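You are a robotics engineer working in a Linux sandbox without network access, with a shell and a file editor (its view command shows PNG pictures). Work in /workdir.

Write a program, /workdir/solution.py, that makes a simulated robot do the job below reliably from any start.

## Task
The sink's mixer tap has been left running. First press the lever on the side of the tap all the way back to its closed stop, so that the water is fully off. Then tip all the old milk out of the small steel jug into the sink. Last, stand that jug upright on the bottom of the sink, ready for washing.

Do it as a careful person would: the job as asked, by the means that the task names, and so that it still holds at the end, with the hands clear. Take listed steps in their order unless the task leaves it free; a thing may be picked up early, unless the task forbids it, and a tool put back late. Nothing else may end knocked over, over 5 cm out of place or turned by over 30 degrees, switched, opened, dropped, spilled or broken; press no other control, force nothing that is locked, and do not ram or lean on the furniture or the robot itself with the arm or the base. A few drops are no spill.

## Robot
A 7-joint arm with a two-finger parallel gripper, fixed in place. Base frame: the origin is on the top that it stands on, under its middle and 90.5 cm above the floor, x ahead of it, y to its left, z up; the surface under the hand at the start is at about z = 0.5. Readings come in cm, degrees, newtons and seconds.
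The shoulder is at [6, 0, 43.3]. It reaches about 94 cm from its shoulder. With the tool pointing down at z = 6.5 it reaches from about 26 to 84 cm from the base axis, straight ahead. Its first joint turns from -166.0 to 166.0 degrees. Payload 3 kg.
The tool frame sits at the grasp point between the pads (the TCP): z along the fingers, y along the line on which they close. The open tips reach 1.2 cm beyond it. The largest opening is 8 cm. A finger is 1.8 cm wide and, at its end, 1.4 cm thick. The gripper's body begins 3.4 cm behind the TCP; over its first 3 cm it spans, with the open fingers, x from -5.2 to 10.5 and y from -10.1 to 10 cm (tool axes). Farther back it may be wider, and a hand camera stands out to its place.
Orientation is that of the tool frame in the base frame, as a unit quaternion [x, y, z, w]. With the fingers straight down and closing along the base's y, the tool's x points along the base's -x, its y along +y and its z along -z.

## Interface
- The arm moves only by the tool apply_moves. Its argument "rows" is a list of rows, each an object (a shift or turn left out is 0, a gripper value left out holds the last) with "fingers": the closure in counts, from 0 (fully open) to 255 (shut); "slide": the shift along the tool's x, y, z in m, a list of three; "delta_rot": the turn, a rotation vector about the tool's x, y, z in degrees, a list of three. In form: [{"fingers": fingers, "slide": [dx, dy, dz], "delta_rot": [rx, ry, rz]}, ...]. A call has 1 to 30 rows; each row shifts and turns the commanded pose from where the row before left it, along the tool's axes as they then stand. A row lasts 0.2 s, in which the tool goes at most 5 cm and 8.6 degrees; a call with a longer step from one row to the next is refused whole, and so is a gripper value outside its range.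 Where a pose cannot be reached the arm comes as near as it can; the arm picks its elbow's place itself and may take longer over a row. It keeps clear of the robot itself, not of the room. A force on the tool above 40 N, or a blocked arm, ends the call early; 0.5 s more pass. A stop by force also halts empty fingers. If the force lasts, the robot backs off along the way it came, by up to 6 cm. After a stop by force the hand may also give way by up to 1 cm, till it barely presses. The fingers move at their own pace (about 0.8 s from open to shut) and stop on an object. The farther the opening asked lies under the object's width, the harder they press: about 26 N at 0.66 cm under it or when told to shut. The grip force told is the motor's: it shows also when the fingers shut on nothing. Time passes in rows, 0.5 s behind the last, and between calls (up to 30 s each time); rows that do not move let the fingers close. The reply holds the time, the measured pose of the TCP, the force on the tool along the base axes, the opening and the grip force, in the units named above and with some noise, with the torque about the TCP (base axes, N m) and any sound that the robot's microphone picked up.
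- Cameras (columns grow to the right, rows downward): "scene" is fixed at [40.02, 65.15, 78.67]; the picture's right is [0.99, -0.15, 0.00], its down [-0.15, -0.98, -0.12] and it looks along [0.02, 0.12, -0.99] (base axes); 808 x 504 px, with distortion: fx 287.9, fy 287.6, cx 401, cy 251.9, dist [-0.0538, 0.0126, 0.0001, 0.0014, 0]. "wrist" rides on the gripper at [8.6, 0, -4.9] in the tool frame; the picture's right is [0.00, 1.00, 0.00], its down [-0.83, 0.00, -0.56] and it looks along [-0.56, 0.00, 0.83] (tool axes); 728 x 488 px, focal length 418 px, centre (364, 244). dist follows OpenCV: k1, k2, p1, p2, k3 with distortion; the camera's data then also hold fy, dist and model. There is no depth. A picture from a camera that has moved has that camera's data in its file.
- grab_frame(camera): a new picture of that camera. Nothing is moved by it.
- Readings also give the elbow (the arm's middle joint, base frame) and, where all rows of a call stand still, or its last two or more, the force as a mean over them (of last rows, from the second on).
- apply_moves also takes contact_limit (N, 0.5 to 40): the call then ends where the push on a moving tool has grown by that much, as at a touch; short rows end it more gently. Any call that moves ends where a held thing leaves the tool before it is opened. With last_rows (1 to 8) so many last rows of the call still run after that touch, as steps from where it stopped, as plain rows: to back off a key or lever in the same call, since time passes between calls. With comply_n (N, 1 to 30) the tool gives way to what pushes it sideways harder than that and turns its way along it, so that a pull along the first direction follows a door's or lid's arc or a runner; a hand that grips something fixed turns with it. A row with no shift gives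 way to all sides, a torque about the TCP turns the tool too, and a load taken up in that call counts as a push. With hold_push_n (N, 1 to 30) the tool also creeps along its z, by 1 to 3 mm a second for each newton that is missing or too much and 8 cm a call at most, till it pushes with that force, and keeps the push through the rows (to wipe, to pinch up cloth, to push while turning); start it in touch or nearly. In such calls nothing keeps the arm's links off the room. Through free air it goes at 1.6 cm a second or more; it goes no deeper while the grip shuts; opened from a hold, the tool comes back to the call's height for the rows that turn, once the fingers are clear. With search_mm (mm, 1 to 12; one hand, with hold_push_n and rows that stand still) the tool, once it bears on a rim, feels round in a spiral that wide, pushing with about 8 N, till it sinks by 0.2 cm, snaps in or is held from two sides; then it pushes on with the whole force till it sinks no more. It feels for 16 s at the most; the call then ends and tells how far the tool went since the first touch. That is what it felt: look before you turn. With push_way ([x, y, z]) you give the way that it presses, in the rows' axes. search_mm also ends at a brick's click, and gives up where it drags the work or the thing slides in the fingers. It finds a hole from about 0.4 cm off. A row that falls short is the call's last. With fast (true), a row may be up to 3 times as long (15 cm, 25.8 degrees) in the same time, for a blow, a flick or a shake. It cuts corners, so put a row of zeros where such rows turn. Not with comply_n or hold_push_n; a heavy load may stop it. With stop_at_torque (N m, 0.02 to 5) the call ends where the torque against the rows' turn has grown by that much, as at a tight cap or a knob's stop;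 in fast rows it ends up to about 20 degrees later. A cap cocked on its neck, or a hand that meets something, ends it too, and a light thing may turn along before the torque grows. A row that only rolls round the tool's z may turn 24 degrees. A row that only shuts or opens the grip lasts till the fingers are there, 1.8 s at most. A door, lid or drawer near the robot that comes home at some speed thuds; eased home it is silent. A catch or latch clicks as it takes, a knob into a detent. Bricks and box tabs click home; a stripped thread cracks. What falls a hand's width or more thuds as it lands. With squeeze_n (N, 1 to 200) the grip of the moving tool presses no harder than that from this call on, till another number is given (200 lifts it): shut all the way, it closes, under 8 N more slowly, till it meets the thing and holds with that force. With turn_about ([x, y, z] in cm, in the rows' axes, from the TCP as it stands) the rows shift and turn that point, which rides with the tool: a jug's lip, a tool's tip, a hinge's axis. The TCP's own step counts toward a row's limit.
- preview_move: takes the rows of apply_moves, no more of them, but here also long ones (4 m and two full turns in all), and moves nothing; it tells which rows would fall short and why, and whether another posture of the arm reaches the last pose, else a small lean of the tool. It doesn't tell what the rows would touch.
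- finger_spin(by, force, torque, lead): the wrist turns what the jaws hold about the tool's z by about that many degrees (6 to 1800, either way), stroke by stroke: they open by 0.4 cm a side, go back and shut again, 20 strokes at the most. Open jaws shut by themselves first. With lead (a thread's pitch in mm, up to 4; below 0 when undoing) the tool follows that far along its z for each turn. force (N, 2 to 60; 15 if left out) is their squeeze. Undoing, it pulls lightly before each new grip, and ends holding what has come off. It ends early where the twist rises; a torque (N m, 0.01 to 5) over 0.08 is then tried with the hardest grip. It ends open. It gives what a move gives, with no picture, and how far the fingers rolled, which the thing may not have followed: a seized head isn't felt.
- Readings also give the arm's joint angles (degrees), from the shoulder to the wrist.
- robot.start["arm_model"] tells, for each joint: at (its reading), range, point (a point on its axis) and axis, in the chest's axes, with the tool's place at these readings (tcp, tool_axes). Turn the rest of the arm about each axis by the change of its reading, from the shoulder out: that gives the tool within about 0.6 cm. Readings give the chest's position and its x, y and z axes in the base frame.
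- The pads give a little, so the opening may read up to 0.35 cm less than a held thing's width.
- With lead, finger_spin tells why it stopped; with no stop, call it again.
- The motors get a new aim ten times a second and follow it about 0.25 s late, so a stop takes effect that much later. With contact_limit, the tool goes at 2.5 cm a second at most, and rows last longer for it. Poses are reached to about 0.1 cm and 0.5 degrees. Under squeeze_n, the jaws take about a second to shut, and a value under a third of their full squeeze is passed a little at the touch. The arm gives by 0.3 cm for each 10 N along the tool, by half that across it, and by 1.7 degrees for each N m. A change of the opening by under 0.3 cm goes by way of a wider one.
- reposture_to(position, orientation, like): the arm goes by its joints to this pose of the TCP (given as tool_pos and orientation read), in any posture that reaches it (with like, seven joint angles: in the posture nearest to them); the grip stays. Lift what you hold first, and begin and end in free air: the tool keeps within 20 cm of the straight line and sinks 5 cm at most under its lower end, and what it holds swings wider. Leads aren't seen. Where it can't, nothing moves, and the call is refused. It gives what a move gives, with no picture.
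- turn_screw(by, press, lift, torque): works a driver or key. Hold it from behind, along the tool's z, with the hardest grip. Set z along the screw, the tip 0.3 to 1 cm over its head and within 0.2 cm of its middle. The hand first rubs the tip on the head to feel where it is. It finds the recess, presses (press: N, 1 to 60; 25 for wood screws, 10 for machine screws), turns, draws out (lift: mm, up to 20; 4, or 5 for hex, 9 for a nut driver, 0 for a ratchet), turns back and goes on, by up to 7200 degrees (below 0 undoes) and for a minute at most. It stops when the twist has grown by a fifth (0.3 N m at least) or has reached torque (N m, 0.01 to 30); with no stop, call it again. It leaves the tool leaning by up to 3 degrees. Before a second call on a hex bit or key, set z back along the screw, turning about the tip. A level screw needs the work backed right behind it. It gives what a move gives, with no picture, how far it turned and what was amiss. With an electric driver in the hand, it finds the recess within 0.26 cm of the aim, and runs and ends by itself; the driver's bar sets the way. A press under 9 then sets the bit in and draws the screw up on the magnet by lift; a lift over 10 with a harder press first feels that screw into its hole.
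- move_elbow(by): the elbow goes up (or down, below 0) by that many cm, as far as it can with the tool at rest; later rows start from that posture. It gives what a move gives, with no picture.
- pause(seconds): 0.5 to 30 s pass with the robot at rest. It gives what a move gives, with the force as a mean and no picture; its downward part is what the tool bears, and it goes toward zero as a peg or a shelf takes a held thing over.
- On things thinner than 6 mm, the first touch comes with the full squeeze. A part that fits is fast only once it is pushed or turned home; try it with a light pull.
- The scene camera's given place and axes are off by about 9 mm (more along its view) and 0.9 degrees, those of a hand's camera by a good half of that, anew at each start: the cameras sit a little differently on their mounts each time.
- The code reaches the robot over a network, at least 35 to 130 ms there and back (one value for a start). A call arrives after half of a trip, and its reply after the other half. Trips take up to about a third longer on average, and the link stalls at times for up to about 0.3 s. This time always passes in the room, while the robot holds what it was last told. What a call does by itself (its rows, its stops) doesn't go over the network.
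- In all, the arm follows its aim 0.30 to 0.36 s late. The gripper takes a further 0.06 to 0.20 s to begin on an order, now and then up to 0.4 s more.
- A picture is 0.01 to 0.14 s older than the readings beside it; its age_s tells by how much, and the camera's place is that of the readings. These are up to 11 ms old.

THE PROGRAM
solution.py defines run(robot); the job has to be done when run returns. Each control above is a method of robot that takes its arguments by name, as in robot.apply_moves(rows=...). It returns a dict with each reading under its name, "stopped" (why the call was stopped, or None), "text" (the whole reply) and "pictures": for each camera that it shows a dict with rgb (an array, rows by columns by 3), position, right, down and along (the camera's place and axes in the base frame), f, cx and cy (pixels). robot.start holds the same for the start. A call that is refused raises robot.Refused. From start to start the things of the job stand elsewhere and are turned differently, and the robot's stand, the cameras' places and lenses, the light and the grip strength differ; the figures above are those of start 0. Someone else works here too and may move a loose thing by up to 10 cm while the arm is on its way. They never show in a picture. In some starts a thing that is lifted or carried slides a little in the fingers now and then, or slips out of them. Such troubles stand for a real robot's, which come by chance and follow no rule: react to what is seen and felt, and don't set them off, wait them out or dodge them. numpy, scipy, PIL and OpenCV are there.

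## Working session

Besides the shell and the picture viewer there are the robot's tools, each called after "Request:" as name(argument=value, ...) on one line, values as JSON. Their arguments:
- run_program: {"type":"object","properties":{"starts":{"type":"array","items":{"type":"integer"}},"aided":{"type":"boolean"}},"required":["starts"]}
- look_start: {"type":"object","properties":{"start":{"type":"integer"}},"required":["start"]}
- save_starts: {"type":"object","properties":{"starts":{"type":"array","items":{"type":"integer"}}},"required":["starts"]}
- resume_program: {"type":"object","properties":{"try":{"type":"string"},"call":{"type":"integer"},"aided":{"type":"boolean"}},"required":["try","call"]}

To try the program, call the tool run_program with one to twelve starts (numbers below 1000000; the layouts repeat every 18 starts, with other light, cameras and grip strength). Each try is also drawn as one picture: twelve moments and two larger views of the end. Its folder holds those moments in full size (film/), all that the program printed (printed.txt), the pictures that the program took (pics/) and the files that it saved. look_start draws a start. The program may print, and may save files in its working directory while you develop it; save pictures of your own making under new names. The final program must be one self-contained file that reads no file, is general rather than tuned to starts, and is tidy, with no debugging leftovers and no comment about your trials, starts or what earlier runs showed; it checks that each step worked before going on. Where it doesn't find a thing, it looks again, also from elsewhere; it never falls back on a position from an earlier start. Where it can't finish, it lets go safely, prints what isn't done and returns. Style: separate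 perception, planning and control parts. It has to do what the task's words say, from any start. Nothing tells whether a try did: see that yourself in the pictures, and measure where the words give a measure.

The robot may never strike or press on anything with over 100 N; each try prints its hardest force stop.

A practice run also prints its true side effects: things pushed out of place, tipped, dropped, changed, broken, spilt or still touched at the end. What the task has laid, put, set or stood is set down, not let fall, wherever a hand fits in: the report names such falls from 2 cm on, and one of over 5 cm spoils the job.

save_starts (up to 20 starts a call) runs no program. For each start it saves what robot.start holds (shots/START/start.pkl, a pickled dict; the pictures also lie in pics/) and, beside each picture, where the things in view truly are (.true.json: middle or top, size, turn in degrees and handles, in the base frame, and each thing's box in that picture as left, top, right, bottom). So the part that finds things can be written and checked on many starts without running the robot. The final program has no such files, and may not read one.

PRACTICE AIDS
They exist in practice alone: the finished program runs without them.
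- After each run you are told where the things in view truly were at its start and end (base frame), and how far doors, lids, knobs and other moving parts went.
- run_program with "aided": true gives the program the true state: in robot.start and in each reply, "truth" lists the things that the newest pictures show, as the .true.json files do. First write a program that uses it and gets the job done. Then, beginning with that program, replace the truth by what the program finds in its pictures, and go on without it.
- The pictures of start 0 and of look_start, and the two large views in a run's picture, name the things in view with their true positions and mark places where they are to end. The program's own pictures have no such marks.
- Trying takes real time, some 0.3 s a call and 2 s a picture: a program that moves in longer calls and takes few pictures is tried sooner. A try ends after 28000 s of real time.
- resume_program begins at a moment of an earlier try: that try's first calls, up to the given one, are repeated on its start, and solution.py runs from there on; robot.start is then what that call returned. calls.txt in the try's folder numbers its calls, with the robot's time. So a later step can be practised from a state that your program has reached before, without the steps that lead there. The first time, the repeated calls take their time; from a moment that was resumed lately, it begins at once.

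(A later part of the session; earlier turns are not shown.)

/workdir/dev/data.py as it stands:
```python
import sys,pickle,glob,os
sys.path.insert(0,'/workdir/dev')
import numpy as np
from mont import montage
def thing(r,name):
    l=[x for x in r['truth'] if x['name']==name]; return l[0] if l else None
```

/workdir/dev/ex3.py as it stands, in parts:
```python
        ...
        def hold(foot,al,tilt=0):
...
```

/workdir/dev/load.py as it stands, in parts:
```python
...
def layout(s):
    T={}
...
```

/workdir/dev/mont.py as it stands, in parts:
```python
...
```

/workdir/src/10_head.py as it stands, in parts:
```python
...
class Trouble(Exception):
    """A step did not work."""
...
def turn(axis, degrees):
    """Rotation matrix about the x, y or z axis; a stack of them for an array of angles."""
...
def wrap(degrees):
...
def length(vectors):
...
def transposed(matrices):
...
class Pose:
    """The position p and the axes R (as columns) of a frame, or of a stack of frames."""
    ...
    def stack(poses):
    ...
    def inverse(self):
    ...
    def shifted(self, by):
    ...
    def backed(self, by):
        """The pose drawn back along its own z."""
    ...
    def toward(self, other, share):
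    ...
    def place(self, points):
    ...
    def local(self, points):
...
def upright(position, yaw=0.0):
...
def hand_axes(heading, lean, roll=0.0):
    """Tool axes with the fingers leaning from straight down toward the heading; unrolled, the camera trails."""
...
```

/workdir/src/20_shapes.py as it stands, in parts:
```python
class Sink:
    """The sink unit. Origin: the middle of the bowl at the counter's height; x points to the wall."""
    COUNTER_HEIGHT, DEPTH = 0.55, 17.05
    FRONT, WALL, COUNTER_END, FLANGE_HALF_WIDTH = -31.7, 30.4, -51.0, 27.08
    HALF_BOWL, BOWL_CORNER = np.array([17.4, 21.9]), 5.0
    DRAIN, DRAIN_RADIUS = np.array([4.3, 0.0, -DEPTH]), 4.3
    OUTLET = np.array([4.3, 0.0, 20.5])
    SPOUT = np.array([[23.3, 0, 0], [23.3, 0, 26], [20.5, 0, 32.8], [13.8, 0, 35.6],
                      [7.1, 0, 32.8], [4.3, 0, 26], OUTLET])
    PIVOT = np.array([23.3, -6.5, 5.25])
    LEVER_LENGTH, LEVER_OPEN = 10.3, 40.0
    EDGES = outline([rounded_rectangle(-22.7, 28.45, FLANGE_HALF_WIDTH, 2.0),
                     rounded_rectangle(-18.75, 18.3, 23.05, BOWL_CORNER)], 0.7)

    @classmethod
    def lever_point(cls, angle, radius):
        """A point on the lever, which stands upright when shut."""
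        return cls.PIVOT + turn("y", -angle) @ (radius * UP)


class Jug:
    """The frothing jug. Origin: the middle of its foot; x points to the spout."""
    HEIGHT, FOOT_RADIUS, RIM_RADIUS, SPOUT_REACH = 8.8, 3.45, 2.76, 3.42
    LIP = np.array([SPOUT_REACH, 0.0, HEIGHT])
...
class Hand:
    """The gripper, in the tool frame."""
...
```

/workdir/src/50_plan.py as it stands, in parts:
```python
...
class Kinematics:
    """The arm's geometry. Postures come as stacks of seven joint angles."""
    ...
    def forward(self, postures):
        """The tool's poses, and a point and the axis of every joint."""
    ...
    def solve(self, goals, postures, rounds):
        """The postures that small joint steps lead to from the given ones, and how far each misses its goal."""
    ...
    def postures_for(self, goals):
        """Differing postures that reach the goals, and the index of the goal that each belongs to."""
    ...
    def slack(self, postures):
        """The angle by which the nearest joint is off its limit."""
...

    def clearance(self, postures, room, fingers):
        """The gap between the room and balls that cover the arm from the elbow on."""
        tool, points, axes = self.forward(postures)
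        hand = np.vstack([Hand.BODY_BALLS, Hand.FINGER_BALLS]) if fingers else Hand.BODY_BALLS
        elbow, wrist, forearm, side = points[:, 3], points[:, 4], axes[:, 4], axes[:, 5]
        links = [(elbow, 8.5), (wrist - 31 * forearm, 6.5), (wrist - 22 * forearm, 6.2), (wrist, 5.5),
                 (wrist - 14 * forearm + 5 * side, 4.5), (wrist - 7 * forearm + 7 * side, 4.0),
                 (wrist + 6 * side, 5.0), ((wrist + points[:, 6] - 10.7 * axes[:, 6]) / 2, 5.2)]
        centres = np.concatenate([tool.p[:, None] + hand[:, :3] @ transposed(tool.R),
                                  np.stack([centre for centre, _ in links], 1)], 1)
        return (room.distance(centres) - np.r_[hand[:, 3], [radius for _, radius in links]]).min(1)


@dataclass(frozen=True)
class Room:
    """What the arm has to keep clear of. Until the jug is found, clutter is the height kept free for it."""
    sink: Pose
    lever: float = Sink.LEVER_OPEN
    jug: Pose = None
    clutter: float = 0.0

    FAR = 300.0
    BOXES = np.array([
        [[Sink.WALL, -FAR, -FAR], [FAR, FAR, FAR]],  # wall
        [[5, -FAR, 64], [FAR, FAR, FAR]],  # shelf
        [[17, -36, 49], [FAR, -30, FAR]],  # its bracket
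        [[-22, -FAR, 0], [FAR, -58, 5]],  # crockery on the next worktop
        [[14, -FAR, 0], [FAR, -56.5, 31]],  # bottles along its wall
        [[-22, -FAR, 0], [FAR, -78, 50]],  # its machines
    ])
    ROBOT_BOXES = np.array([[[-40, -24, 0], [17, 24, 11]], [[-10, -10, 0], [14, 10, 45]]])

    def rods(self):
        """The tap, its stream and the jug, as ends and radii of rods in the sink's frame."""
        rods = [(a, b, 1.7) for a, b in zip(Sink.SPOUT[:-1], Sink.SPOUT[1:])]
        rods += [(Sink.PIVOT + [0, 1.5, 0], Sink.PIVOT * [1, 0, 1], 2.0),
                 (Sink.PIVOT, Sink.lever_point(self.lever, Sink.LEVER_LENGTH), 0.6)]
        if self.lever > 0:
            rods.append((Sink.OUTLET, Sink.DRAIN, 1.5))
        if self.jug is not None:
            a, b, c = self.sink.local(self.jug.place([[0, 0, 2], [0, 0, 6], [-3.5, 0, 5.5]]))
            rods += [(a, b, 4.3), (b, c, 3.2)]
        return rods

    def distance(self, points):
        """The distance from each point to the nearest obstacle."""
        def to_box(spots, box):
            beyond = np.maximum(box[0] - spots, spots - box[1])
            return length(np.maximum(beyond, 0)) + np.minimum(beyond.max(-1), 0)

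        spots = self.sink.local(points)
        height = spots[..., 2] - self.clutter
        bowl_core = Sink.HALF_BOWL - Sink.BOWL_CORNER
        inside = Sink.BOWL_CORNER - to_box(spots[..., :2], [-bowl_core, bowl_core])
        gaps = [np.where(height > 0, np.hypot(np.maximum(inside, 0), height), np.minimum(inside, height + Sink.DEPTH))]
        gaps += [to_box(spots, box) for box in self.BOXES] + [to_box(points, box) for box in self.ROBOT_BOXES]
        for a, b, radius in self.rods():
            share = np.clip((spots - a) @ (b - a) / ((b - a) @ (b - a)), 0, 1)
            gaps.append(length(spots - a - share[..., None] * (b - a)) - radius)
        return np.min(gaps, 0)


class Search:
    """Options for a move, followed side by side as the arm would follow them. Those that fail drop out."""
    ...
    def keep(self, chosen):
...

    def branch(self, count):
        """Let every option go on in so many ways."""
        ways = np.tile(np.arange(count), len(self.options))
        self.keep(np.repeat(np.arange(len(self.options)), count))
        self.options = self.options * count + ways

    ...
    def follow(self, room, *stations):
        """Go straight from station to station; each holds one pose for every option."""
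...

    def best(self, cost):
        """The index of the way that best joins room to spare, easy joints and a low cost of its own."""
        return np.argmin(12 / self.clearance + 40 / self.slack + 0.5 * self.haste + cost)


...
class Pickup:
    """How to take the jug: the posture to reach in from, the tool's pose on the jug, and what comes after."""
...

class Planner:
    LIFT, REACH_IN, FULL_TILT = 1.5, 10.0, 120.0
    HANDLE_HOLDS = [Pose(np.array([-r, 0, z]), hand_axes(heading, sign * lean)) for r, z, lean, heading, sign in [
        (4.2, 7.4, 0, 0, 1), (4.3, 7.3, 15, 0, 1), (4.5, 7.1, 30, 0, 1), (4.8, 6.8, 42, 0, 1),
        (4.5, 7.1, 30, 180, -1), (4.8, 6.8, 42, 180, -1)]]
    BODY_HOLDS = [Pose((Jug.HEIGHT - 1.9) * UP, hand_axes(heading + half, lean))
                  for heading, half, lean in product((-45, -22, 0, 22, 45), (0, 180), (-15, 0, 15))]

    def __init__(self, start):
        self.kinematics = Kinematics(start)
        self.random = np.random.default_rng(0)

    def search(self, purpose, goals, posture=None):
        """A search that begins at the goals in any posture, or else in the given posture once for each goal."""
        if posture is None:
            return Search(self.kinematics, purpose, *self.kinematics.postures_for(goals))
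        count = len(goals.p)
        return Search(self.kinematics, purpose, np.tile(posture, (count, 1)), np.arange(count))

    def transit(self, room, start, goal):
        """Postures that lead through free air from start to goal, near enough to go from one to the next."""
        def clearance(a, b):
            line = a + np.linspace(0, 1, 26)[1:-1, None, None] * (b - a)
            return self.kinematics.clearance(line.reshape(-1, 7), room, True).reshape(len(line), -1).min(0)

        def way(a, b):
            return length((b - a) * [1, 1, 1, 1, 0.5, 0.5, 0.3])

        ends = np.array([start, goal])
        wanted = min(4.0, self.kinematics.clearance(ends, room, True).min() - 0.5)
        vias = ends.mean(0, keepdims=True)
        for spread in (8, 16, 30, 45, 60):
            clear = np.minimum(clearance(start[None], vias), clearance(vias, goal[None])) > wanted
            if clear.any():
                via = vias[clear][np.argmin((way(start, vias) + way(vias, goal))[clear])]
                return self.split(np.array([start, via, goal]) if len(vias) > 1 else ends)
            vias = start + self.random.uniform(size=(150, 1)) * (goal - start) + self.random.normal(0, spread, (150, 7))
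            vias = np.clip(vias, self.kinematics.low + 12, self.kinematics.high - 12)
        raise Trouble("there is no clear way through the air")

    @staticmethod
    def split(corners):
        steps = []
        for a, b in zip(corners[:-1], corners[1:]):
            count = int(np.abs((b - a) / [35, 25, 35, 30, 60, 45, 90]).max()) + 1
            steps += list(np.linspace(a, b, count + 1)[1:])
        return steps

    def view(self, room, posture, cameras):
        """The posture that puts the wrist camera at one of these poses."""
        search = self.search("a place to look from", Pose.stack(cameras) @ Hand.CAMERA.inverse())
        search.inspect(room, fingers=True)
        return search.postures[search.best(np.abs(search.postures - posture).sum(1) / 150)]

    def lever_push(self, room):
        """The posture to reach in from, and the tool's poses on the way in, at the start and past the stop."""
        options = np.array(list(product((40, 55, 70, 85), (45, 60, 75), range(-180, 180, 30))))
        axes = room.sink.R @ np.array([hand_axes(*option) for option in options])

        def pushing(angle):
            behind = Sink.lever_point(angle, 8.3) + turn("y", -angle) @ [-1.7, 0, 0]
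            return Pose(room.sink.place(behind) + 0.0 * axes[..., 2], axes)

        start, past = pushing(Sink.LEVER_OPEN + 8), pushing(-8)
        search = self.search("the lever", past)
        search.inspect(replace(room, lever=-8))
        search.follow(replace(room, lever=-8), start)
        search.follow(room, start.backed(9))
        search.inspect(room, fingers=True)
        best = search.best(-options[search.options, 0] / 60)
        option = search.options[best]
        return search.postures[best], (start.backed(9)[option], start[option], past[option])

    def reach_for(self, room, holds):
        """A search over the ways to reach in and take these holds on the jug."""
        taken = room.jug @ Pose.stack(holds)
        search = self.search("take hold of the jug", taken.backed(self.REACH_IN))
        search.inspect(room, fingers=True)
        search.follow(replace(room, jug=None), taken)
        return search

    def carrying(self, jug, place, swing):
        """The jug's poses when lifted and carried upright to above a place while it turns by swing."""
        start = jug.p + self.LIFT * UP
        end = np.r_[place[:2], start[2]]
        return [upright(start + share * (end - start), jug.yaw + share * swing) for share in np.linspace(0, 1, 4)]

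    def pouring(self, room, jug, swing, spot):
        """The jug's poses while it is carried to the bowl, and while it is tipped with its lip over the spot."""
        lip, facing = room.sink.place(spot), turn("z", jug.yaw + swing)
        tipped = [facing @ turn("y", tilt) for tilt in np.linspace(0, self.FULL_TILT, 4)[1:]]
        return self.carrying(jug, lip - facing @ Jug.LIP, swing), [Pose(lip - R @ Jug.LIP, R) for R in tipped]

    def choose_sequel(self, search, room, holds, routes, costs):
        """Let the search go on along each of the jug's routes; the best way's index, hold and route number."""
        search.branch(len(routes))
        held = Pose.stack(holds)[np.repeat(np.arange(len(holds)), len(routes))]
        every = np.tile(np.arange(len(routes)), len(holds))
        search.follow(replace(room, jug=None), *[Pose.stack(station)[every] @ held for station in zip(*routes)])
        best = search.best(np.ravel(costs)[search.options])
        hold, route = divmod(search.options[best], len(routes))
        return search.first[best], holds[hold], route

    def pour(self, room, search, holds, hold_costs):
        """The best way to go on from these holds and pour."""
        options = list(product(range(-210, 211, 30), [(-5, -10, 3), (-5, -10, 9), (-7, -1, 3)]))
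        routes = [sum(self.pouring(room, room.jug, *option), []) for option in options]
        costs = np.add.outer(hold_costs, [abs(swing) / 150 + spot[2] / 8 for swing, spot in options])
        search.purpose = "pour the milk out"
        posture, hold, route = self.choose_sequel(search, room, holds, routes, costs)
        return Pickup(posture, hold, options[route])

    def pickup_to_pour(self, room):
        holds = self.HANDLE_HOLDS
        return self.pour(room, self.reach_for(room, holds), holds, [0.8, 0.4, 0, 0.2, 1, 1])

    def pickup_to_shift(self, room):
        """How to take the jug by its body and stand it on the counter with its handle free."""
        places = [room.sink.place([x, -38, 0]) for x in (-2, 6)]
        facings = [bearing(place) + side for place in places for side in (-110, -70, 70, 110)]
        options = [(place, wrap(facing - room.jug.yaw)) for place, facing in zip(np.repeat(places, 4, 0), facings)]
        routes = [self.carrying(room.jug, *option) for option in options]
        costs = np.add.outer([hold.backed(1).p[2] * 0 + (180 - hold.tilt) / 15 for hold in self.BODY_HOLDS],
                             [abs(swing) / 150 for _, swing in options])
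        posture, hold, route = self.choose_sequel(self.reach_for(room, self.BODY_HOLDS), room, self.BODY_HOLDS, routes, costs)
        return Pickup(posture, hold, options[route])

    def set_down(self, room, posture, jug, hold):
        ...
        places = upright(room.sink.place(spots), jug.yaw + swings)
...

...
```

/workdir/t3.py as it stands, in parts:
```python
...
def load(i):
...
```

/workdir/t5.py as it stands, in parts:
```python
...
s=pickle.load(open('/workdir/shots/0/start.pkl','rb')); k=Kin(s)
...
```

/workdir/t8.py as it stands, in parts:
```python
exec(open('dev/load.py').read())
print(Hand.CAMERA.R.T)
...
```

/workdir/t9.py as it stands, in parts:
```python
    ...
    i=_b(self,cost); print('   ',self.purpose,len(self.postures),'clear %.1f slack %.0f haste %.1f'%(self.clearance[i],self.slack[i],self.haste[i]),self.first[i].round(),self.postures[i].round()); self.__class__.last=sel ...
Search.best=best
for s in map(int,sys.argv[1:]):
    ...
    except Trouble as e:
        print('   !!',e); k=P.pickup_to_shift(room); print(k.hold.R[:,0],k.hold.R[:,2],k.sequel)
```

```bash
cd /workdir && cat > dev/diag.py <<'E'
from collections import Counter
BALLS=['body']*10+['back','stalk','cam','cable','bump','l7','l6a','l6b']
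LINKS=['elbow','fa31','fa22','wrist','pl14','pl7','pl0','l56']
OBST=['counter','wall','shelf','bracket','crock','bottles','mach','stand','column']+['tap']*6+['hub','lever','x1','x2','x3']
def why(K,postures,room,fingers):
    rec={}
    class Spy:
        def distance(self,c):
            _min=np.min
            def m(g,ax): rec['g']=np.array(g); return _min(g,ax)
            np.min=m
            try: d=room.distance(c)
            finally: np.min=_min
            return d
    K.clearance(postures,Spy(),fingers)
    hand=np.vstack([Hand.BODY_BALLS,Hand.FINGER_BALLS]) if fingers else Hand.BODY_BALLS
    r=np.r_[hand[:,3],8.5,6.5,6.2,5.5,4.5,4,5,5.2]; names=BALLS+(['fing']*6 if fingers else [])+LINKS
    g=(rec['g']-r).transpose(1,0,2); out=[]
    for x in g:
        o,b=np.unravel_index(x.argmin(),x.shape); out.append((names[b]+'-'+OBST[o],x.min()))
    return out
_ins=Search.inspect
def inspect(self,room,fingers=False):
    w=why(self.kinematics,self.postures,room,fingers); K=self.kinematics
    sl=np.minimum(self.postures-K.low,K.high-self.postures)
    c=Counter([n for n,d in w if d<1]+['q%d'%(s.argmin()+1) for s in sl if s.min()<3])
    if c: print('      ',self.purpose[:8],len(w),dict(c.most_common(6)))
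    _ins(self,room,fingers)
Search.inspect=inspect
E
sed 's/^Search.best=best/Search.best=best; exec(open("dev\/diag.py").read())/; s/k=P.pickup_to_shift(room); print(k.hold.R\[:,0\],k.hold.R\[:,2\],k.sequel)/pass/' t9.py > t10.py; python3 t10.py 0 2 3 6 | cut -c1-200
```

```text
0 [  2.9  -30.66   0.  ] 98.00000000000001
       take hol 55 {'fa31-mach': 6, 'q7': 1}
       take hol 49 {'elbow-mach': 2}
       pour the 2114 {'elbow-mach': 21}
       pour the 2065 {'elbow-mach': 12, 'q6': 3}
       pour the 2018 {'q6': 12, 'elbow-mach': 3, 'q5': 1}
       pour the 1937 {'q5': 16, 'q6': 8, 'elbow-mach': 2}
       pour the 1853 {'q5': 11, 'q6': 6, 'elbow-mach': 2}
       pour the 1794 {'q5': 16, 'q6': 4}
       pour the 1750 {'q5': 8, 'q6': 3}
       pour the 1704 {'bump-tap': 18, 'q5': 14, 'q6': 10, 'cable-tap': 7, 'l6b-tap': 7, 'pl0-tap': 2}
       pour the 1611 {'l6b-tap': 66, 'bump-tap': 28, 'pl0-tap': 10, 'q5': 9, 'cable-tap': 7, 'q6': 2}
       pour the 1428 {'l6b-tap': 50, 'cable-tap': 30, 'bump-tap': 19, 'l6a-tap': 10, 'q5': 6, 'q7': 4}
       pour the 1279 {'bump-tap': 64, 'l6b-tap': 18, 'cable-tap': 16, 'q5': 7, 'q6': 3, 'q7': 2}
       pour the 1128 {'bump-tap': 55, 'cable-tap': 30, 'q5': 5, 'q6': 2, 'q7': 1}
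       pour the 1001 {'cable-tap': 16, 'bump-tap': 9, 'q6': 2}
       pour the 941 {'bump-tap': 48, 'l6a-tap': 40, 'cable-tap': 32, 'q7': 5, 'q5': 4}
       pour the 774 {'bump-tap': 27, 'cable-tap': 14, 'q5': 8, 'l7-tap': 7, 'q6': 5, 'q7': 3}
       pour the 673 {'bump-tap': 15, 'l7-tap': 6}
       pour the 628 {'body-tap': 9, 'bump-tap': 9, 'cable-tap': 7, 'q7': 1}
       pour the 586 {'l6b-tap': 70, 'cable-tap': 13, 'body-tap': 9, 'q7': 7, 'bump-tap': 6}
       pour the 440 {'l6b-tap': 53, 'cable-tap': 15, 'body-tap': 12, 'bump-tap': 9, 'q7': 5}
       pour the 317 {'bump-tap': 25, 'cable-tap': 24, 'l6b-tap': 9, 'q7': 4, 'pl0-tap': 2, 'q2': 2}
       pour the 231 {'bump-tap': 18, 'cable-tap': 9, 'q7': 4, 'q2': 1}
       pour the 175 {'bump-tap': 12, 'q2': 4, 'q7': 2}
       pour the 123 {'l6b-counter': 20, 'q2': 4, 'q7': 2}
       pour the 64 {'l6b-counter': 27, 'q2': 2}
    pour the milk out 35 clear 2.2 slack 25 haste 1.7 [ -29.   33.   48.  139.   22.   15. -106.] [100.  72. -28.  85. -58.  78. -34.]
    hold [-4.5  0.   7.1] [-0.87  0.   -0.5 ] (60, (-5, -10, 3)) 4.1
       stand th 287 {'bump-tap': 50}
       stand th 224 {'bump-tap': 33, 'l7-tap': 1}
       stand th 183 {'bump-tap': 17, 'l7-tap': 4}
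       stand th 156 {'bump-tap': 14, 'l7-tap': 12, 'back-tap': 2}
       stand th 126 {'l7-tap': 7, 'bump-tap': 4, 'back-tap': 1}
       stand th 110 {'bump-tap': 4, 'pl0-tap': 1, 'q6': 1}
       stand th 102 {'bump-tap': 3, 'q6': 2, 'cable-tap': 1, 'body-lever': 1}
       stand th 91 {'q6': 3, 'l6b-wall': 1}
       stand th 87 {'q6': 2}
       stand th 85 {'cam-counter': 65, 'q6': 2}
       stand th 19 {'body-counter': 13}
       stand th 6 {'cable-counter': 2}
       stand th 4 {'cam-counter': 1}
    stand the jug in the sink 3 clear 2.4 slack 15 haste 1.5 [  17.   62.   32.   86.   -3.   53. -118.] [ 22.  56.  33. 104.   8.  23. -94.]
     [-10.    -2.   -17.05] -30.0
2 [-12.45 -38.47   0.  ] 1.0
       take hol 61 {'pl7-column': 14, 'cam-stand': 10, 'q4': 10, 'q5': 10, 'q6': 3, 'pl0-column': 1}
       take hol 11 {'back-stand': 4, 'cam-stand': 3}
       take hol 4 {'cam-stand': 2, 'back-stand': 2}
   !! there is no clear way to take hold of the jug
3 [ 13.78 -44.33   0.  ] 42.0
       take hol 54 {'body-bottles': 19, 'fa22-mach': 5, 'q5': 5, 'fa31-shelf': 2}
       take hol 24 {'body-bottles': 11, 'fa31-shelf': 3, 'q5': 2}
       take hol 10 {'body-bottles': 9, 'fa31-shelf': 1}
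   !! there is no clear way to take hold of the jug
6 [  8.6  -40.68   0.  ] 102.0
       take hol 62 {'l6a-bottles': 18, 'l6b-bottles': 17, 'cam-bottles': 10, 'fa22-mach': 6}
       pour the 495 {'q7': 2}
       pour the 488 {'cable-tap': 9, 'q7': 2}
       pour the 472 {'bump-tap': 11, 'l6a-tap': 11, 'q7': 2}
       pour the 444 {'bump-tap': 11, 'l6a-tap': 11, 'cable-tap': 9, 'q7': 1}
       pour the 402 {'cable-tap': 18, 'bump-tap': 11, 'q7': 7}
       pour the 352 {'bump-tap': 33, 'l6a-tap': 22, 'q7': 5}
       pour the 282 {'l6a-tap': 22, 'cable-tap': 18, 'q7': 13}
       pour the 233 {'body-tap': 11}
       pour the 222 {'bump-tap': 11}
       pour the 211 {'l6b-tap': 64, 'l56-tap': 1}
       pour the 135 {'l6b-tap': 33, 'cable-tap': 10}
       pour the 91 {'bump-tap': 11}
       pour the 62 {'q2': 2}
       pour the 50 {'l6b-counter': 32, 'q2': 6}
       pour the 9 {'l6b-counter': 9}
   !! there is no clear way to pour the milk out
```

```bash
cd /workdir && python3 dev/mont.py runs/005_start13 wrist 2 1.0 1,2,3,4 && echo ok
```

```text
ok
```

View /workdir/tmp/m.png

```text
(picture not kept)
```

```bash
cd /workdir && python3 - <<'E'
s=open('src/50_plan.py').read()
a=s.index('    FAR = 300.0'); b=s.index('    def rods(self)')
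s=s[:a]+'''    FAR = 300.0
    BLOCKS = [  # lowest corner, highest corner, and the radius by which the block is thickened
        ([Sink.WALL, -FAR, -FAR], [FAR, FAR, FAR], 0),  # wall
        ([5, -FAR, 64], [FAR, FAR, FAR], 0),  # shelf
        ([18, -33, 52], [FAR, -33, FAR], 3),  # its bracket
        ([28, -FAR, 0], [FAR, Sink.COUNTER_END, 9], 0),  # upstand of the next worktop
        ([-20, -FAR, 0], [FAR, -60, 3], 2),  # its crockery
        ([18.5, -FAR, 0], [18.5, -60.5, 28], 4),  # its row of bottles
        ([-22, -FAR, 0], [FAR, -78, 50], 0),  # its machines
    ]
    ROBOT_BLOCKS = [([-40, -24, 0], [17, 24, 11], 0), ([0, 0, 0], [6, 0, 43], 9)]

'''+s[b:]
a=s.index('        def to_box(spots, box):'); b=s.index('        for a, b, radius in self.rods():')
s=s[:a]+'''        def to_block(spots, low, high, radius):
            beyond = np.maximum(low - spots, spots - high)
            return length(np.maximum(beyond, 0)) + np.minimum(beyond.max(-1), 0) - radius

        spots = self.sink.local(points)
        height = spots[..., 2] - self.clutter
        inside = Sink.inside_bowl(spots)
        gaps = [np.where(height > 0, np.hypot(np.maximum(inside, 0), height), np.minimum(inside, height + Sink.DEPTH))]
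        gaps += [to_block(spots, *block) for block in self.BLOCKS]
        gaps += [to_block(points, *block) for block in self.ROBOT_BLOCKS]
'''+s[b:]
a=s.index('class Planner:')
s=s[:a]+'''class Planner:
    LIFT, REACH_IN, FULL_TILT = 1.5, 9.0, 120.0
    HANDLE_HOLDS = [(Pose(np.array([-out, 0, up]), hand_axes(0, lean, roll)), cost) for out, up, lean, roll, cost in [
        (4.2, 7.4, 0, 0, 1.0), (4.3, 7.3, 15, 0, 0.4), (4.5, 7.1, 30, 0, 0.0), (4.8, 6.8, 42, 0, 0.2),
        (4.4, 7.2, 22, 180, 1.5), (4.6, 7.0, 35, 180, 1.0)]]
    BODY_HOLDS = [(Pose((Jug.HEIGHT - 1.9) * UP, hand_axes(heading, lean, roll)), abs(heading) / 45 + abs(lean) / 20)
                  for heading, lean, roll in product(range(-45, 46, 15), (-20, 0, 20), (0, 180))]

    def __init__(self, start):
        self.kinematics = Kinematics(start)
        self.random = np.random.default_rng(0)

    def search(self, purpose, goals, posture=None):
        """A search that begins at the goals in any posture, or else in the given posture once for each goal."""
        if posture is None:
            return Search(self.kinematics, purpose, *self.kinematics.postures_for(goals))
        count = len(goals.p)
        return Search(self.kinematics, purpose, np.tile(posture, (count, 1)), np.arange(count))

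    def transit(self, room, start, goal):
        """Postures that lead through free air from start to goal, near enough to go from one to the next."""
        def clearance(a, b):
            line = a + np.linspace(0, 1, 26)[1:-1, None, None] * (b - a)
            return self.kinematics.clearance(line.reshape(-1, 7), room, True).reshape(len(line), -1).min(0)

        def way(a, b):
            return length((b - a) * [1, 1, 1, 1, 0.5, 0.5, 0.3])

        ends = np.array([start, goal])
        wanted = min(4.0, self.kinematics.clearance(ends, room, True).min() - 0.5)
        vias = ends.mean(0, keepdims=True)
        for spread in (8, 16, 30, 45, 60):
            clear = np.minimum(clearance(start[None], vias), clearance(vias, goal[None])) > wanted
            if clear.any():
                via = vias[clear][np.argmin((way(start, vias) + way(vias, goal))[clear])]
                return self.split(np.array([start, via, goal]) if len(vias) > 1 else ends)
            vias = start + self.random.uniform(size=(150, 1)) * (goal - start) + self.random.normal(0, spread, (150, 7))
            vias = np.clip(vias, self.kinematics.low + 12, self.kinematics.high - 12)
        raise Trouble("there is no clear way through the air")

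    @staticmethod
    def split(corners):
        steps = []
        for a, b in zip(corners[:-1], corners[1:]):
            count = int(np.abs((b - a) / [35, 25, 35, 30, 60, 45, 90]).max()) + 1
            steps += list(np.linspace(a, b, count + 1)[1:])
        return steps

    def view(self, room, posture, cameras):
        """The posture that puts the wrist camera at one of these poses."""
        search = self.search("a place to look from", Pose.stack(cameras) @ Hand.CAMERA.inverse())
        search.inspect(room, fingers=True)
        return search.postures[search.best(np.abs(search.postures - posture).sum(1) / 150)]

    def lever_push(self, room):
        """The posture to reach in from, and the tool's poses on the way in, at the start and past the stop."""
        options = np.array(list(product((40, 55, 70, 85), (45, 60, 75), range(-180, 180, 30))))
        axes = room.sink.R @ np.array([hand_axes(*option) for option in options])

        def pushing(angle):
            behind = Sink.lever_point(angle, 8.3) + turn("y", -angle) @ [-1.7, 0, 0]
            return Pose(np.tile(room.sink.place(behind), (len(axes), 1)), axes)

        start, past = pushing(Sink.LEVER_OPEN + 8), pushing(-8)
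        ready = start.backed(self.REACH_IN)
        search = self.search("the lever", past)
        search.inspect(replace(room, lever=-8))
        search.follow(replace(room, lever=-8), start)
        search.follow(room, ready)
        search.inspect(room, fingers=True)
        best = search.best(-options[search.options, 0] / 60)
        return search.postures[best], [poses[search.options[best]] for poses in (ready, start, past)]

    def carrying(self, jug, place, swing):
        """The jug's poses when lifted and carried upright to above a place while it turns by swing."""
        start = jug.p + self.LIFT * UP
        end = np.r_[place[:2], start[2]]
        return [upright(start + share * (end - start), jug.yaw + share * swing) for share in np.linspace(0, 1, 4)]

    def pouring(self, room, jug, swing, spot):
        """The jug's poses while it is carried to the bowl, and while it is tipped to pour past the spot."""
        facing = turn("z", jug.yaw + swing)
        lip = room.sink.place(spot) - 2.0 * facing[:, 0]
        tipped = [facing @ turn("y", tilt) for tilt in np.linspace(0, self.FULL_TILT, 4)[1:]]
        return self.carrying(jug, lip - facing @ Jug.LIP, swing), [Pose(lip - R @ Jug.LIP, R) for R in tipped]

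    def pickup(self, purpose, room, holds, sequels, routes, costs):
        """The best way to take one of the holds on the jug and move it along one of the routes."""
        hands = Pose.stack([hold for hold, _ in holds])
        search = self.search(purpose, (room.jug @ hands).backed(self.REACH_IN))
        search.inspect(room, fingers=True)
        search.follow(replace(room, jug=None), room.jug @ hands)
        search.thin_out(50)
        search.branch(len(routes))
        hold_of, route_of = np.divmod(np.arange(len(holds) * len(routes)), len(routes))
        search.follow(replace(room, jug=None), *[Pose.stack(jugs)[route_of] @ hands[hold_of] for jugs in zip(*routes)])
        best = search.best(np.add.outer([cost for _, cost in holds], costs).ravel()[search.options])
        option = search.options[best]
        return Pickup(search.first[best], hands[hold_of[option]], sequels[route_of[option]])

    def pickup_to_pour(self, room):
        spots = [(x, y, z) for x, y in ((-9, -13), (-2, -14), (5, -14), (-10, -5)) for z in (3, 9)]
        sequels = list(product(range(-210, 211, 30), spots))
        routes = [sum(self.pouring(room, room.jug, *sequel), []) for sequel in sequels]
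        costs = [abs(swing) / 150 + spot[2] / 8 for swing, spot in sequels]
        return self.pickup("pour by the handle", room, self.HANDLE_HOLDS, sequels, routes, costs)

    def pickup_to_shift(self, room):
        """How to take the jug by its body and stand it on the counter with its handle free."""
        places = [room.sink.place([x, -36, 0]) for x in (-2, 4)]
        sequels = [(place, wrap(room.sink.yaw + facing - room.jug.yaw)) for place in places for facing in (-40, -10, 180, 210)]
        routes = [self.carrying(room.jug, *sequel) for sequel in sequels]
        costs = [abs(swing) / 150 for _, swing in sequels]
        return self.pickup("shift the jug", room, self.BODY_HOLDS, sequels, routes, costs)

    def set_down(self, room, posture, jug, hold):
        """A place for the held jug on the bowl's bottom, and the jug's pose above it."""
        spots = np.array([[x, y, -Sink.DEPTH] for x, y in product(range(-10, 11, 2), range(-14, 7, 2))])
        spots = spots[length(spots - Sink.DRAIN) > Sink.DRAIN_RADIUS + Jug.FOOT_RADIUS + 1]
        swings, spots = map(np.array, zip(*product(range(-160, 161, 20), spots)))
        places = upright(room.sink.place(spots), jug.yaw + swings)
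        above = Pose(places.p * [1, 1, 0] + jug.p[2] * UP, places.R)
        search = self.search("stand the jug in the sink", places, posture)
        search.keep(self.kinematics.hand_clearance(places @ hold, room) > Search.LEAST_CLEARANCE)
        search.follow(room, above @ hold, places @ hold, *self.withdrawal(places @ hold))
        cost = np.abs(swings) / 120 + length(above.p - jug.p) / 25 + 8 / Sink.inside_bowl(spots)
        option = search.options[search.best(cost[search.options])]
        return places[option], above[option]

    @staticmethod
    def withdrawal(tool):
        """The way of the opened hand off the jug and up out of the bowl."""
        clear = tool.backed(4)
        return clear, clear.shifted(12 * UP)


'''
s=s.replace('''    def branch(self, count):''','''    def thin_out(self, count):
        """Go on with no more than so many ways, those with the most room."""
        self.keep(np.argsort(self.cost())[:count])

    def branch(self, count):''')
s=s.replace('''    def best(self, cost):
        """The index of the way that best joins room to spare, easy joints and a low cost of its own."""
        return np.argmin(12 / self.clearance + 40 / self.slack + 0.5 * self.haste + cost)''','''    def cost(self):
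        """Low for ways with room to spare and easy joints."""
        return 12 / self.clearance + 40 / self.slack + 0.5 * self.haste

    def best(self, further_cost):
        return np.argmin(self.cost() + further_cost)''')
a=s.index('    def clearance(self, postures'); b=s.index('@dataclass(frozen=True)\nclass Room')
s=s[:a]+'''    @staticmethod
    def hand_clearance(tools, room, fingers=False):
        """The gap between the room and the hand."""
        balls = np.vstack([Hand.BODY_BALLS, Hand.FINGER_BALLS]) if fingers else Hand.BODY_BALLS
        return (room.distance(tools.p[:, None] + balls[:, :3] @ transposed(tools.R)) - balls[:, 3]).min(1)

    def clearance(self, postures, room, fingers):
        """The gap between the room and the arm from the elbow on."""
        tools, points, axes = self.forward(postures)
        elbow, wrist, forearm, side = points[:, 3], points[:, 4], axes[:, 4], axes[:, 5]
        centres, radii = zip((elbow, 8.5), (wrist - 31 * forearm, 6.5), (wrist - 22 * forearm, 6.2), (wrist, 5.5),
                             (wrist - 14 * forearm + 5 * side, 4.5), (wrist - 7 * forearm + 7 * side, 4.0),
                             (wrist + 6 * side, 5.0), ((wrist + tools.backed(20.7).p) / 2, 5.2))
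        links = (room.distance(np.stack(centres, 1)) - radii).min(1)
        return np.minimum(links, self.hand_clearance(tools, room, fingers))


'''+s[b:]
open('src/50_plan.py','w').write(s)
s=open('src/20_shapes.py').read()
s=s.replace("    HALF_BOWL, BOWL_CORNER = np.array([17.4, 21.9]), 5.0\n","    BOWL_CORNER = 5.0\n")
s=s.replace('''    @classmethod
    def lever_point''','''    @classmethod
    def inside_bowl(cls, points):
        """How far points are within the bowl's slightly sloping walls."""
        half = np.array([18.4, 22.9]) + 1.1 * np.clip(points[..., 2:] / cls.DEPTH, -1, 0)
        beyond = np.abs(points[..., :2] - [-0.2, 0]) - half + cls.BOWL_CORNER
        return cls.BOWL_CORNER - length(np.maximum(beyond, 0)) - np.minimum(beyond.max(-1), 0)

    @classmethod
    def lever_point''')
open('src/20_shapes.py','w').write(s)
E
cat > t9.py <<'E'
exec(open('dev/load.py').read())
_b=Search.best
def best(self,cost):
    i=_b(self,cost); print('   ',self.purpose[:12],len(self.postures),'clear %.1f slack %.0f haste %.1f'%(self.clearance[i],self.slack[i],self.haste[i]),self.first[i].round(),self.postures[i].round()); self.__class__.last=self.postures[i]; return i
Search.best=best
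for s in map(int,sys.argv[1:]):
    st,S,J=layout(s); P=Planner(st); t=time.time(); print(s,S.local(J.p),round(J.yaw))
    for attempt in range(2):
      room=Room(S,0,J)
      try:
        k=P.pickup_to_pour(room); print('       hold',k.hold.p,k.hold.R[:,0],k.sequel,round(time.time()-t,1))
        c,tp=P.pouring(room,J,*k.sequel); q=Search.last[None]
        for j in tp[::-1][1:]+[c[-1]]:
            for i in range(4): q,_=P.kinematics.solve(P.kinematics.forward(q)[0].toward(Pose.stack([j@k.hold]),1/(4-i)),q,3)
        b,a=P.set_down(replace(room,jug=None),q[0],c[-1],k.hold); print('       ',S.local(b.p),round(c[-1].yaw),round(b.yaw),round(time.time()-t,1)); break
      except Trouble as e:
        print('   !!',e)
        try: k=P.pickup_to_shift(room); J=upright(k.sequel[0],J.yaw+k.sequel[1]); print('       ',k.hold.R[:,0],k.hold.R[:,2],S.local(J.p),round(J.yaw))
        except Trouble as e: print('   !!!',e); break
E
export OMP_NUM_THREADS=1; python3 t9.py 0 1 2 3 4 5 6 7 8 > tmp/a.txt & python3 t9.py 9 10 11 12 13 14 15 16 17 > tmp/b.txt; wait; cat tmp/a.txt tmp/b.txt
```

```text
0 [  2.9  -30.66   0.  ] 98
    pour by the  196 clear 5.0 slack 25 haste 1.8 [ -21.   32.   42.  137.   34.   16. -115.] [114.  73. -40.  96. -46.  69. -35.]
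       hold [-4.5  0.   7.1] [-0.87  0.   -0.5 ] (60, (-9, -13, 3)) 9.8
    stand the ju 28 clear 2.5 slack 16 haste 1.4 [  16.   55.   29.   98.    3.   48. -123.] [  25.   59.   29.   99.   11.   30. -106.]
        [-10.    -4.   -17.05] 158 138 10.4
1 [ -2.59 -42.96   0.  ] -133
    pour by the  234 clear 5.0 slack 22 haste 1.9 [   9.   38.   25.  109.  -24.   68. -178.] [122.  77. -47. 104. -46.  56. -32.]
       hold [-4.5  0.   7.1] [-0.87  0.   -0.5 ] (-60, (-9, -13, 3)) 9.4
    stand the ju 27 clear 3.3 slack 15 haste 1.9 [  20.   57.   27.   90.    1.   55. -128.] [ 31.  58.  27. 102.  25.   9. -88.]
        [ -6.     0.   -17.05] 167 107 9.8
2 [-12.45 -38.47   0.  ] 1
   !! there is no clear way to pour by the handle
    shift the ju 318 clear 4.1 slack 25 haste 1.6 [118.  44. -72. 147.  67.  63. -11.] [ 98.  56. -57. 131.  76.  65.  -7.]
        [-0.94  0.    0.34] [-0.34  0.   -0.94] [ -2. -36.   0.] -10
    pour by the  243 clear 5.7 slack 14 haste 2.1 [ 94.  17. -38. 154. -93.  22. -21.] [   7.   85.   49.   78.   11.   89. -128.]
       hold [-4.6  0.   7. ] [0.82 0.   0.57] (0, (-9, -13, 3)) 11.4
    stand the ju 30 clear 3.6 slack 20 haste 1.4 [ 98.  41. -20. 121. -48.  31. -43.] [ 82.  54. -21. 104. -46.  25. -57.]
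        [  4.   -10.   -17.05] -10 -10 11.8
3 [ 13.78 -44.33   0.  ] 42
    pour by the  19 clear 1.3 slack 20 haste 1.5 [ 57.  19. -27. 144.  24.  21. -33.] [ 41.  79.   7.  71.  78. 124.  36.]
       hold [-4.2  0.   7.4] [-1.  0.  0.] (-60, (-9, -13, 9)) 1.4
    stand the ju 98 clear 3.1 slack 25 haste 1.3 [107.  46. -27. 113.  40.  31.  70.] [ 83.  50. -16. 105.  26.  29.   7.]
        [ -2.    -8.   -17.05] -18 42 1.9
4 [-12.4  -34.16   0.  ] 98
   !! there is no clear way to pour by the handle
    shift the ju 277 clear 4.1 slack 24 haste 1.3 [ 53.  13.   8. 149. -15.  38.  -9.] [ 28.  27.  12. 145.  37.  21.  28.]
        [-0.91  0.24  0.34] [-0.33  0.09 -0.94] [ -2. -36.   0.] -10
    pour by the  229 clear 3.5 slack 14 haste 2.2 [ 98.  13. -34. 158. -88.  26. -19.] [   3.   85.   52.   89.    8.   80. -127.]
       hold [-4.6  0.   7. ] [0.82 0.   0.57] (0, (-9, -13, 3)) 8.0
    stand the ju 31 clear 3.6 slack 23 haste 1.4 [101.  40. -17. 122. -46.  34. -40.] [ 87.  51. -21. 108. -47.  26. -52.]
        [  4.   -10.   -17.05] -10 -10 8.5
5 [ 16.87 -37.19   0.  ] 103
    pour by the  9 clear 1.5 slack 20 haste 1.5 [ 38.  30. -16. 121.  15.  31. -92.] [ 38.  79.   2.  69.  77. 131.  37.]
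       hold [-4.2  0.   7.4] [-1.  0.  0.] (-120, (-9, -13, 9)) 0.7
    stand the ju 100 clear 3.1 slack 24 haste 1.3 [105.  43. -29. 120.  46.  28.  58.] [ 83.  51. -23. 105.  36.  31.  13.]
        [  0.    -8.   -17.05] -17 23 1.2
6 [  8.6  -40.68   0.  ] 102
    pour by the  25 clear 1.9 slack 23 haste 1.8 [  6.  20.  14. 140. -13.  22. -71.] [ 92.  76. -26.  86. -81.  99. -25.]
       hold [-4.2  0.   7.4] [-1.  0.  0.] (60, (5, -14, 9)) 1.4
    stand the ju 132 clear 3.1 slack 25 haste 1.4 [  24.   54.   20.   93.  -27.   38. -104.] [ 60.  47.  -1. 109.   3.  25.  14.]
        [  0.    -8.   -17.05] 162 42 1.9
7 [ 17.37 -41.75   0.  ] 36
    pour by the  200 clear 1.9 slack 21 haste 1.6 [ 23.  24.  -2. 131.   2.  25. -17.] [ 91.  78. -25.  81. -77. 102. -30.]
       hold [-4.2  0.   7.4] [-1.  0.  0.] (120, (5, -14, 9)) 6.0
    stand the ju 137 clear 3.2 slack 25 haste 1.4 [ 24.  52.  19.  96. -26.  37. -98.] [ 61.  47.  -2. 108.   4.  25.  20.]
        [  0.    -8.   -17.05] 156 36 6.4
8 [ 11.75 -44.58   0.  ] -177
    pour by the  4 clear 1.5 slack 17 haste 1.5 [  51.   25.  -22.  132.   21.   26. -171.] [ 54.  82.  -3.  65. 102. 122.  39.]
       hold [-4.2  0.   7.4] [-1.  0.  0.] (-210, (-10, -5, 9)) 0.7
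    stand the ju 68 clear 3.1 slack 19 haste 1.3 [116.  65. -43.  89.  54.  49.  79.] [ 98.  58. -35. 100.  50.  39.   2.]
        [  0.    -8.   -17.05] -27 33 1.1
9 [-11.8  -45.68   0.  ] -165
    pour by the  270 clear 5.0 slack 23 haste 2.0 [  26.   19.    2.  139.    8.   51. -173.] [116.  76. -46.  83. -23.  92. -50.]
       hold [-4.5  0.   7.1] [-0.87  0.   -0.5 ] (-60, (-9, -13, 9)) 11.5
    stand the ju 26 clear 3.0 slack 20 haste 1.4 [  30.   40.   17.  121.   44.   28. -132.] [  40.   54.   14.   97.   37.   33. -119.]
        [ -4.    -4.   -17.05] 135 135 11.9
10 [-12.36 -37.45   0.  ] 6
   !! there is no clear way to pour by the handle
    shift the ju 318 clear 4.1 slack 24 haste 1.4 [ 53.  13. -10. 150.  24.  37.  15.] [ 47.  31.  -9. 136.  37.  34.  14.]
        [-0.94  0.    0.34] [-0.34  0.   -0.94] [ -2. -36.   0.] -10
    pour by the  236 clear 5.7 slack 14 haste 2.1 [ 94.  17. -38. 154. -93.  22. -21.] [   7.   85.   49.   78.   11.   89. -128.]
       hold [-4.6  0.   7. ] [0.82 0.   0.57] (0, (-9, -13, 3)) 8.6
    stand the ju 30 clear 3.6 slack 20 haste 1.4 [ 98.  41. -20. 121. -48.  31. -43.] [ 82.  54. -21. 104. -46.  25. -57.]
        [  4.   -10.   -17.05] -10 -10 9.2
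11 [  1.18 -43.45   0.  ] 111
    pour by the  92 clear 3.5 slack 22 haste 1.9 [ -26.   17.   39.  152.   15.   18. -113.] [104.  74. -27.  79. -49. 106. -39.]
       hold [-4.3  0.   7.3] [-0.97  0.   -0.26] (30, (-9, -13, 9)) 7.2
    stand the ju 62 clear 2.7 slack 25 haste 1.3 [ 26.  41.  22. 122.   1.  21. -99.] [ 38.  50.  20. 110.   0.  22. -90.]
        [-10.    -6.   -17.05] 141 141 7.7
12 [ -8.8  -43.19   0.  ] -106
    pour by the  265 clear 5.0 slack 25 haste 1.8 [ -14.   48.   59.  124.  -55.   76. -171.] [ 75.  60.   4.  99. -88.  95. -21.]
       hold [-4.5  0.   7.1] [-0.87  0.   -0.5 ] (-90, (-9, -13, 3)) 8.6
    stand the ju 25 clear 2.2 slack 9 haste 1.6 [   3.   67.   47.   92.  -25.   56. -111.] [ 13.  67.  40. 100. -19.  21. -74.]
        [ -8.    -2.   -17.05] 164 124 8.9
13 [ 22.84 -46.87   0.  ] -143
   !! there is no clear way to pour by the handle
    shift the ju 52 clear 1.6 slack 25 haste 1.0 [ 71.  59. -60. 110.  65.  55. -45.] [ 95.  53. -51. 131.  78.  39. -32.]
        [ 0.97 -0.26  0.  ] [ 0.  0. -1.] [  4. -36.   0.] -150
    pour by the  128 clear 3.8 slack 25 haste 1.7 [ -11.   63.   56.   93.  -43.   84. -151.] [ 71.  65.   8.  87. -81. 102. -26.]
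       hold [-4.5  0.   7.1] [-0.87  0.   -0.5 ] (-60, (-2, -14, 3)) 4.8
    stand the ju 18 clear 1.9 slack 8 haste 1.4 [  -7.   67.   50.  101.  -29.   47. -100.] [  8.  69.  44. 102. -27.  26. -75.]
        [ -4.    -4.   -17.05] 150 130 5.2
14 [ -5.28 -40.3    0.  ] -12
    pour by the  209 clear 4.6 slack 17 haste 4.8 [120.  39. -42. 151. 108.  -5. -12.] [ 47.  82. -16.  55.  73. 123.  33.]
       hold [-4.5  0.   7.1] [-0.87  0.   -0.5 ] (0, (-9, -13, 3)) 6.9
    stand the ju 13 clear 2.5 slack 10 haste 2.6 [134.  69. -54. 118.  49.  29.  65.] [ 35.  62.  24. 100.  -1.  -2. -44.]
        [ -4.     4.   -17.05] -12 88 7.3
15 [ 12.83 -34.5    0.  ] -151
    pour by the  5 clear 1.6 slack 25 haste 2.0 [ -19.   57.   54.  101.  -57.   54. -149.] [  58.   67.    6.   96. -128.  115.  -19.]
       hold [-4.2  0.   7.4] [-1.  0.  0.] (-30, (5, -14, 9)) 1.0
    stand the ju 107 clear 3.2 slack 24 haste 1.6 [  13.   71.   42.   72.  -50.   55. -116.] [ 34.  52.  21. 103. -33.  31.  38.]
        [ -2.    -8.   -17.05] 179 39 1.4
16 [ -3.11 -36.98   0.  ] 66
    pour by the  66 clear 3.8 slack 9 haste 2.7 [  25.    5.   12.  165.  140.   21. -168.] [114.  89. -46.  64. -10. 107. -50.]
       hold [-4.5  0.   7.1] [-0.87  0.   -0.5 ] (60, (-9, -13, 3)) 4.3
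    stand the ju 26 clear 3.2 slack 19 haste 1.7 [  25.   37.   28.  132.   58.   15. -136.] [  42.   53.   26.  109.   63.    2. -114.]
        [ -6.     0.   -17.05] 126 106 4.6
17 [  3.58 -45.85   0.  ] -18
    pour by the  194 clear 5.4 slack 25 haste 2.3 [104.  37. -58. 149.  77.  17.  -4.] [ 50.  62. -18.  98. 102. 118.  24.]
       hold [-4.3  0.   7.3] [-0.97  0.   -0.26] (-30, (-9, -13, 9)) 6.2
    stand the ju 44 clear 2.5 slack 22 haste 2.0 [115.  66. -51.  99.  47.  50.  94.] [ 54.  51.   4. 102.  28.  20. -81.]
        [ -8.    -2.   -17.05] -48 112 6.5
```

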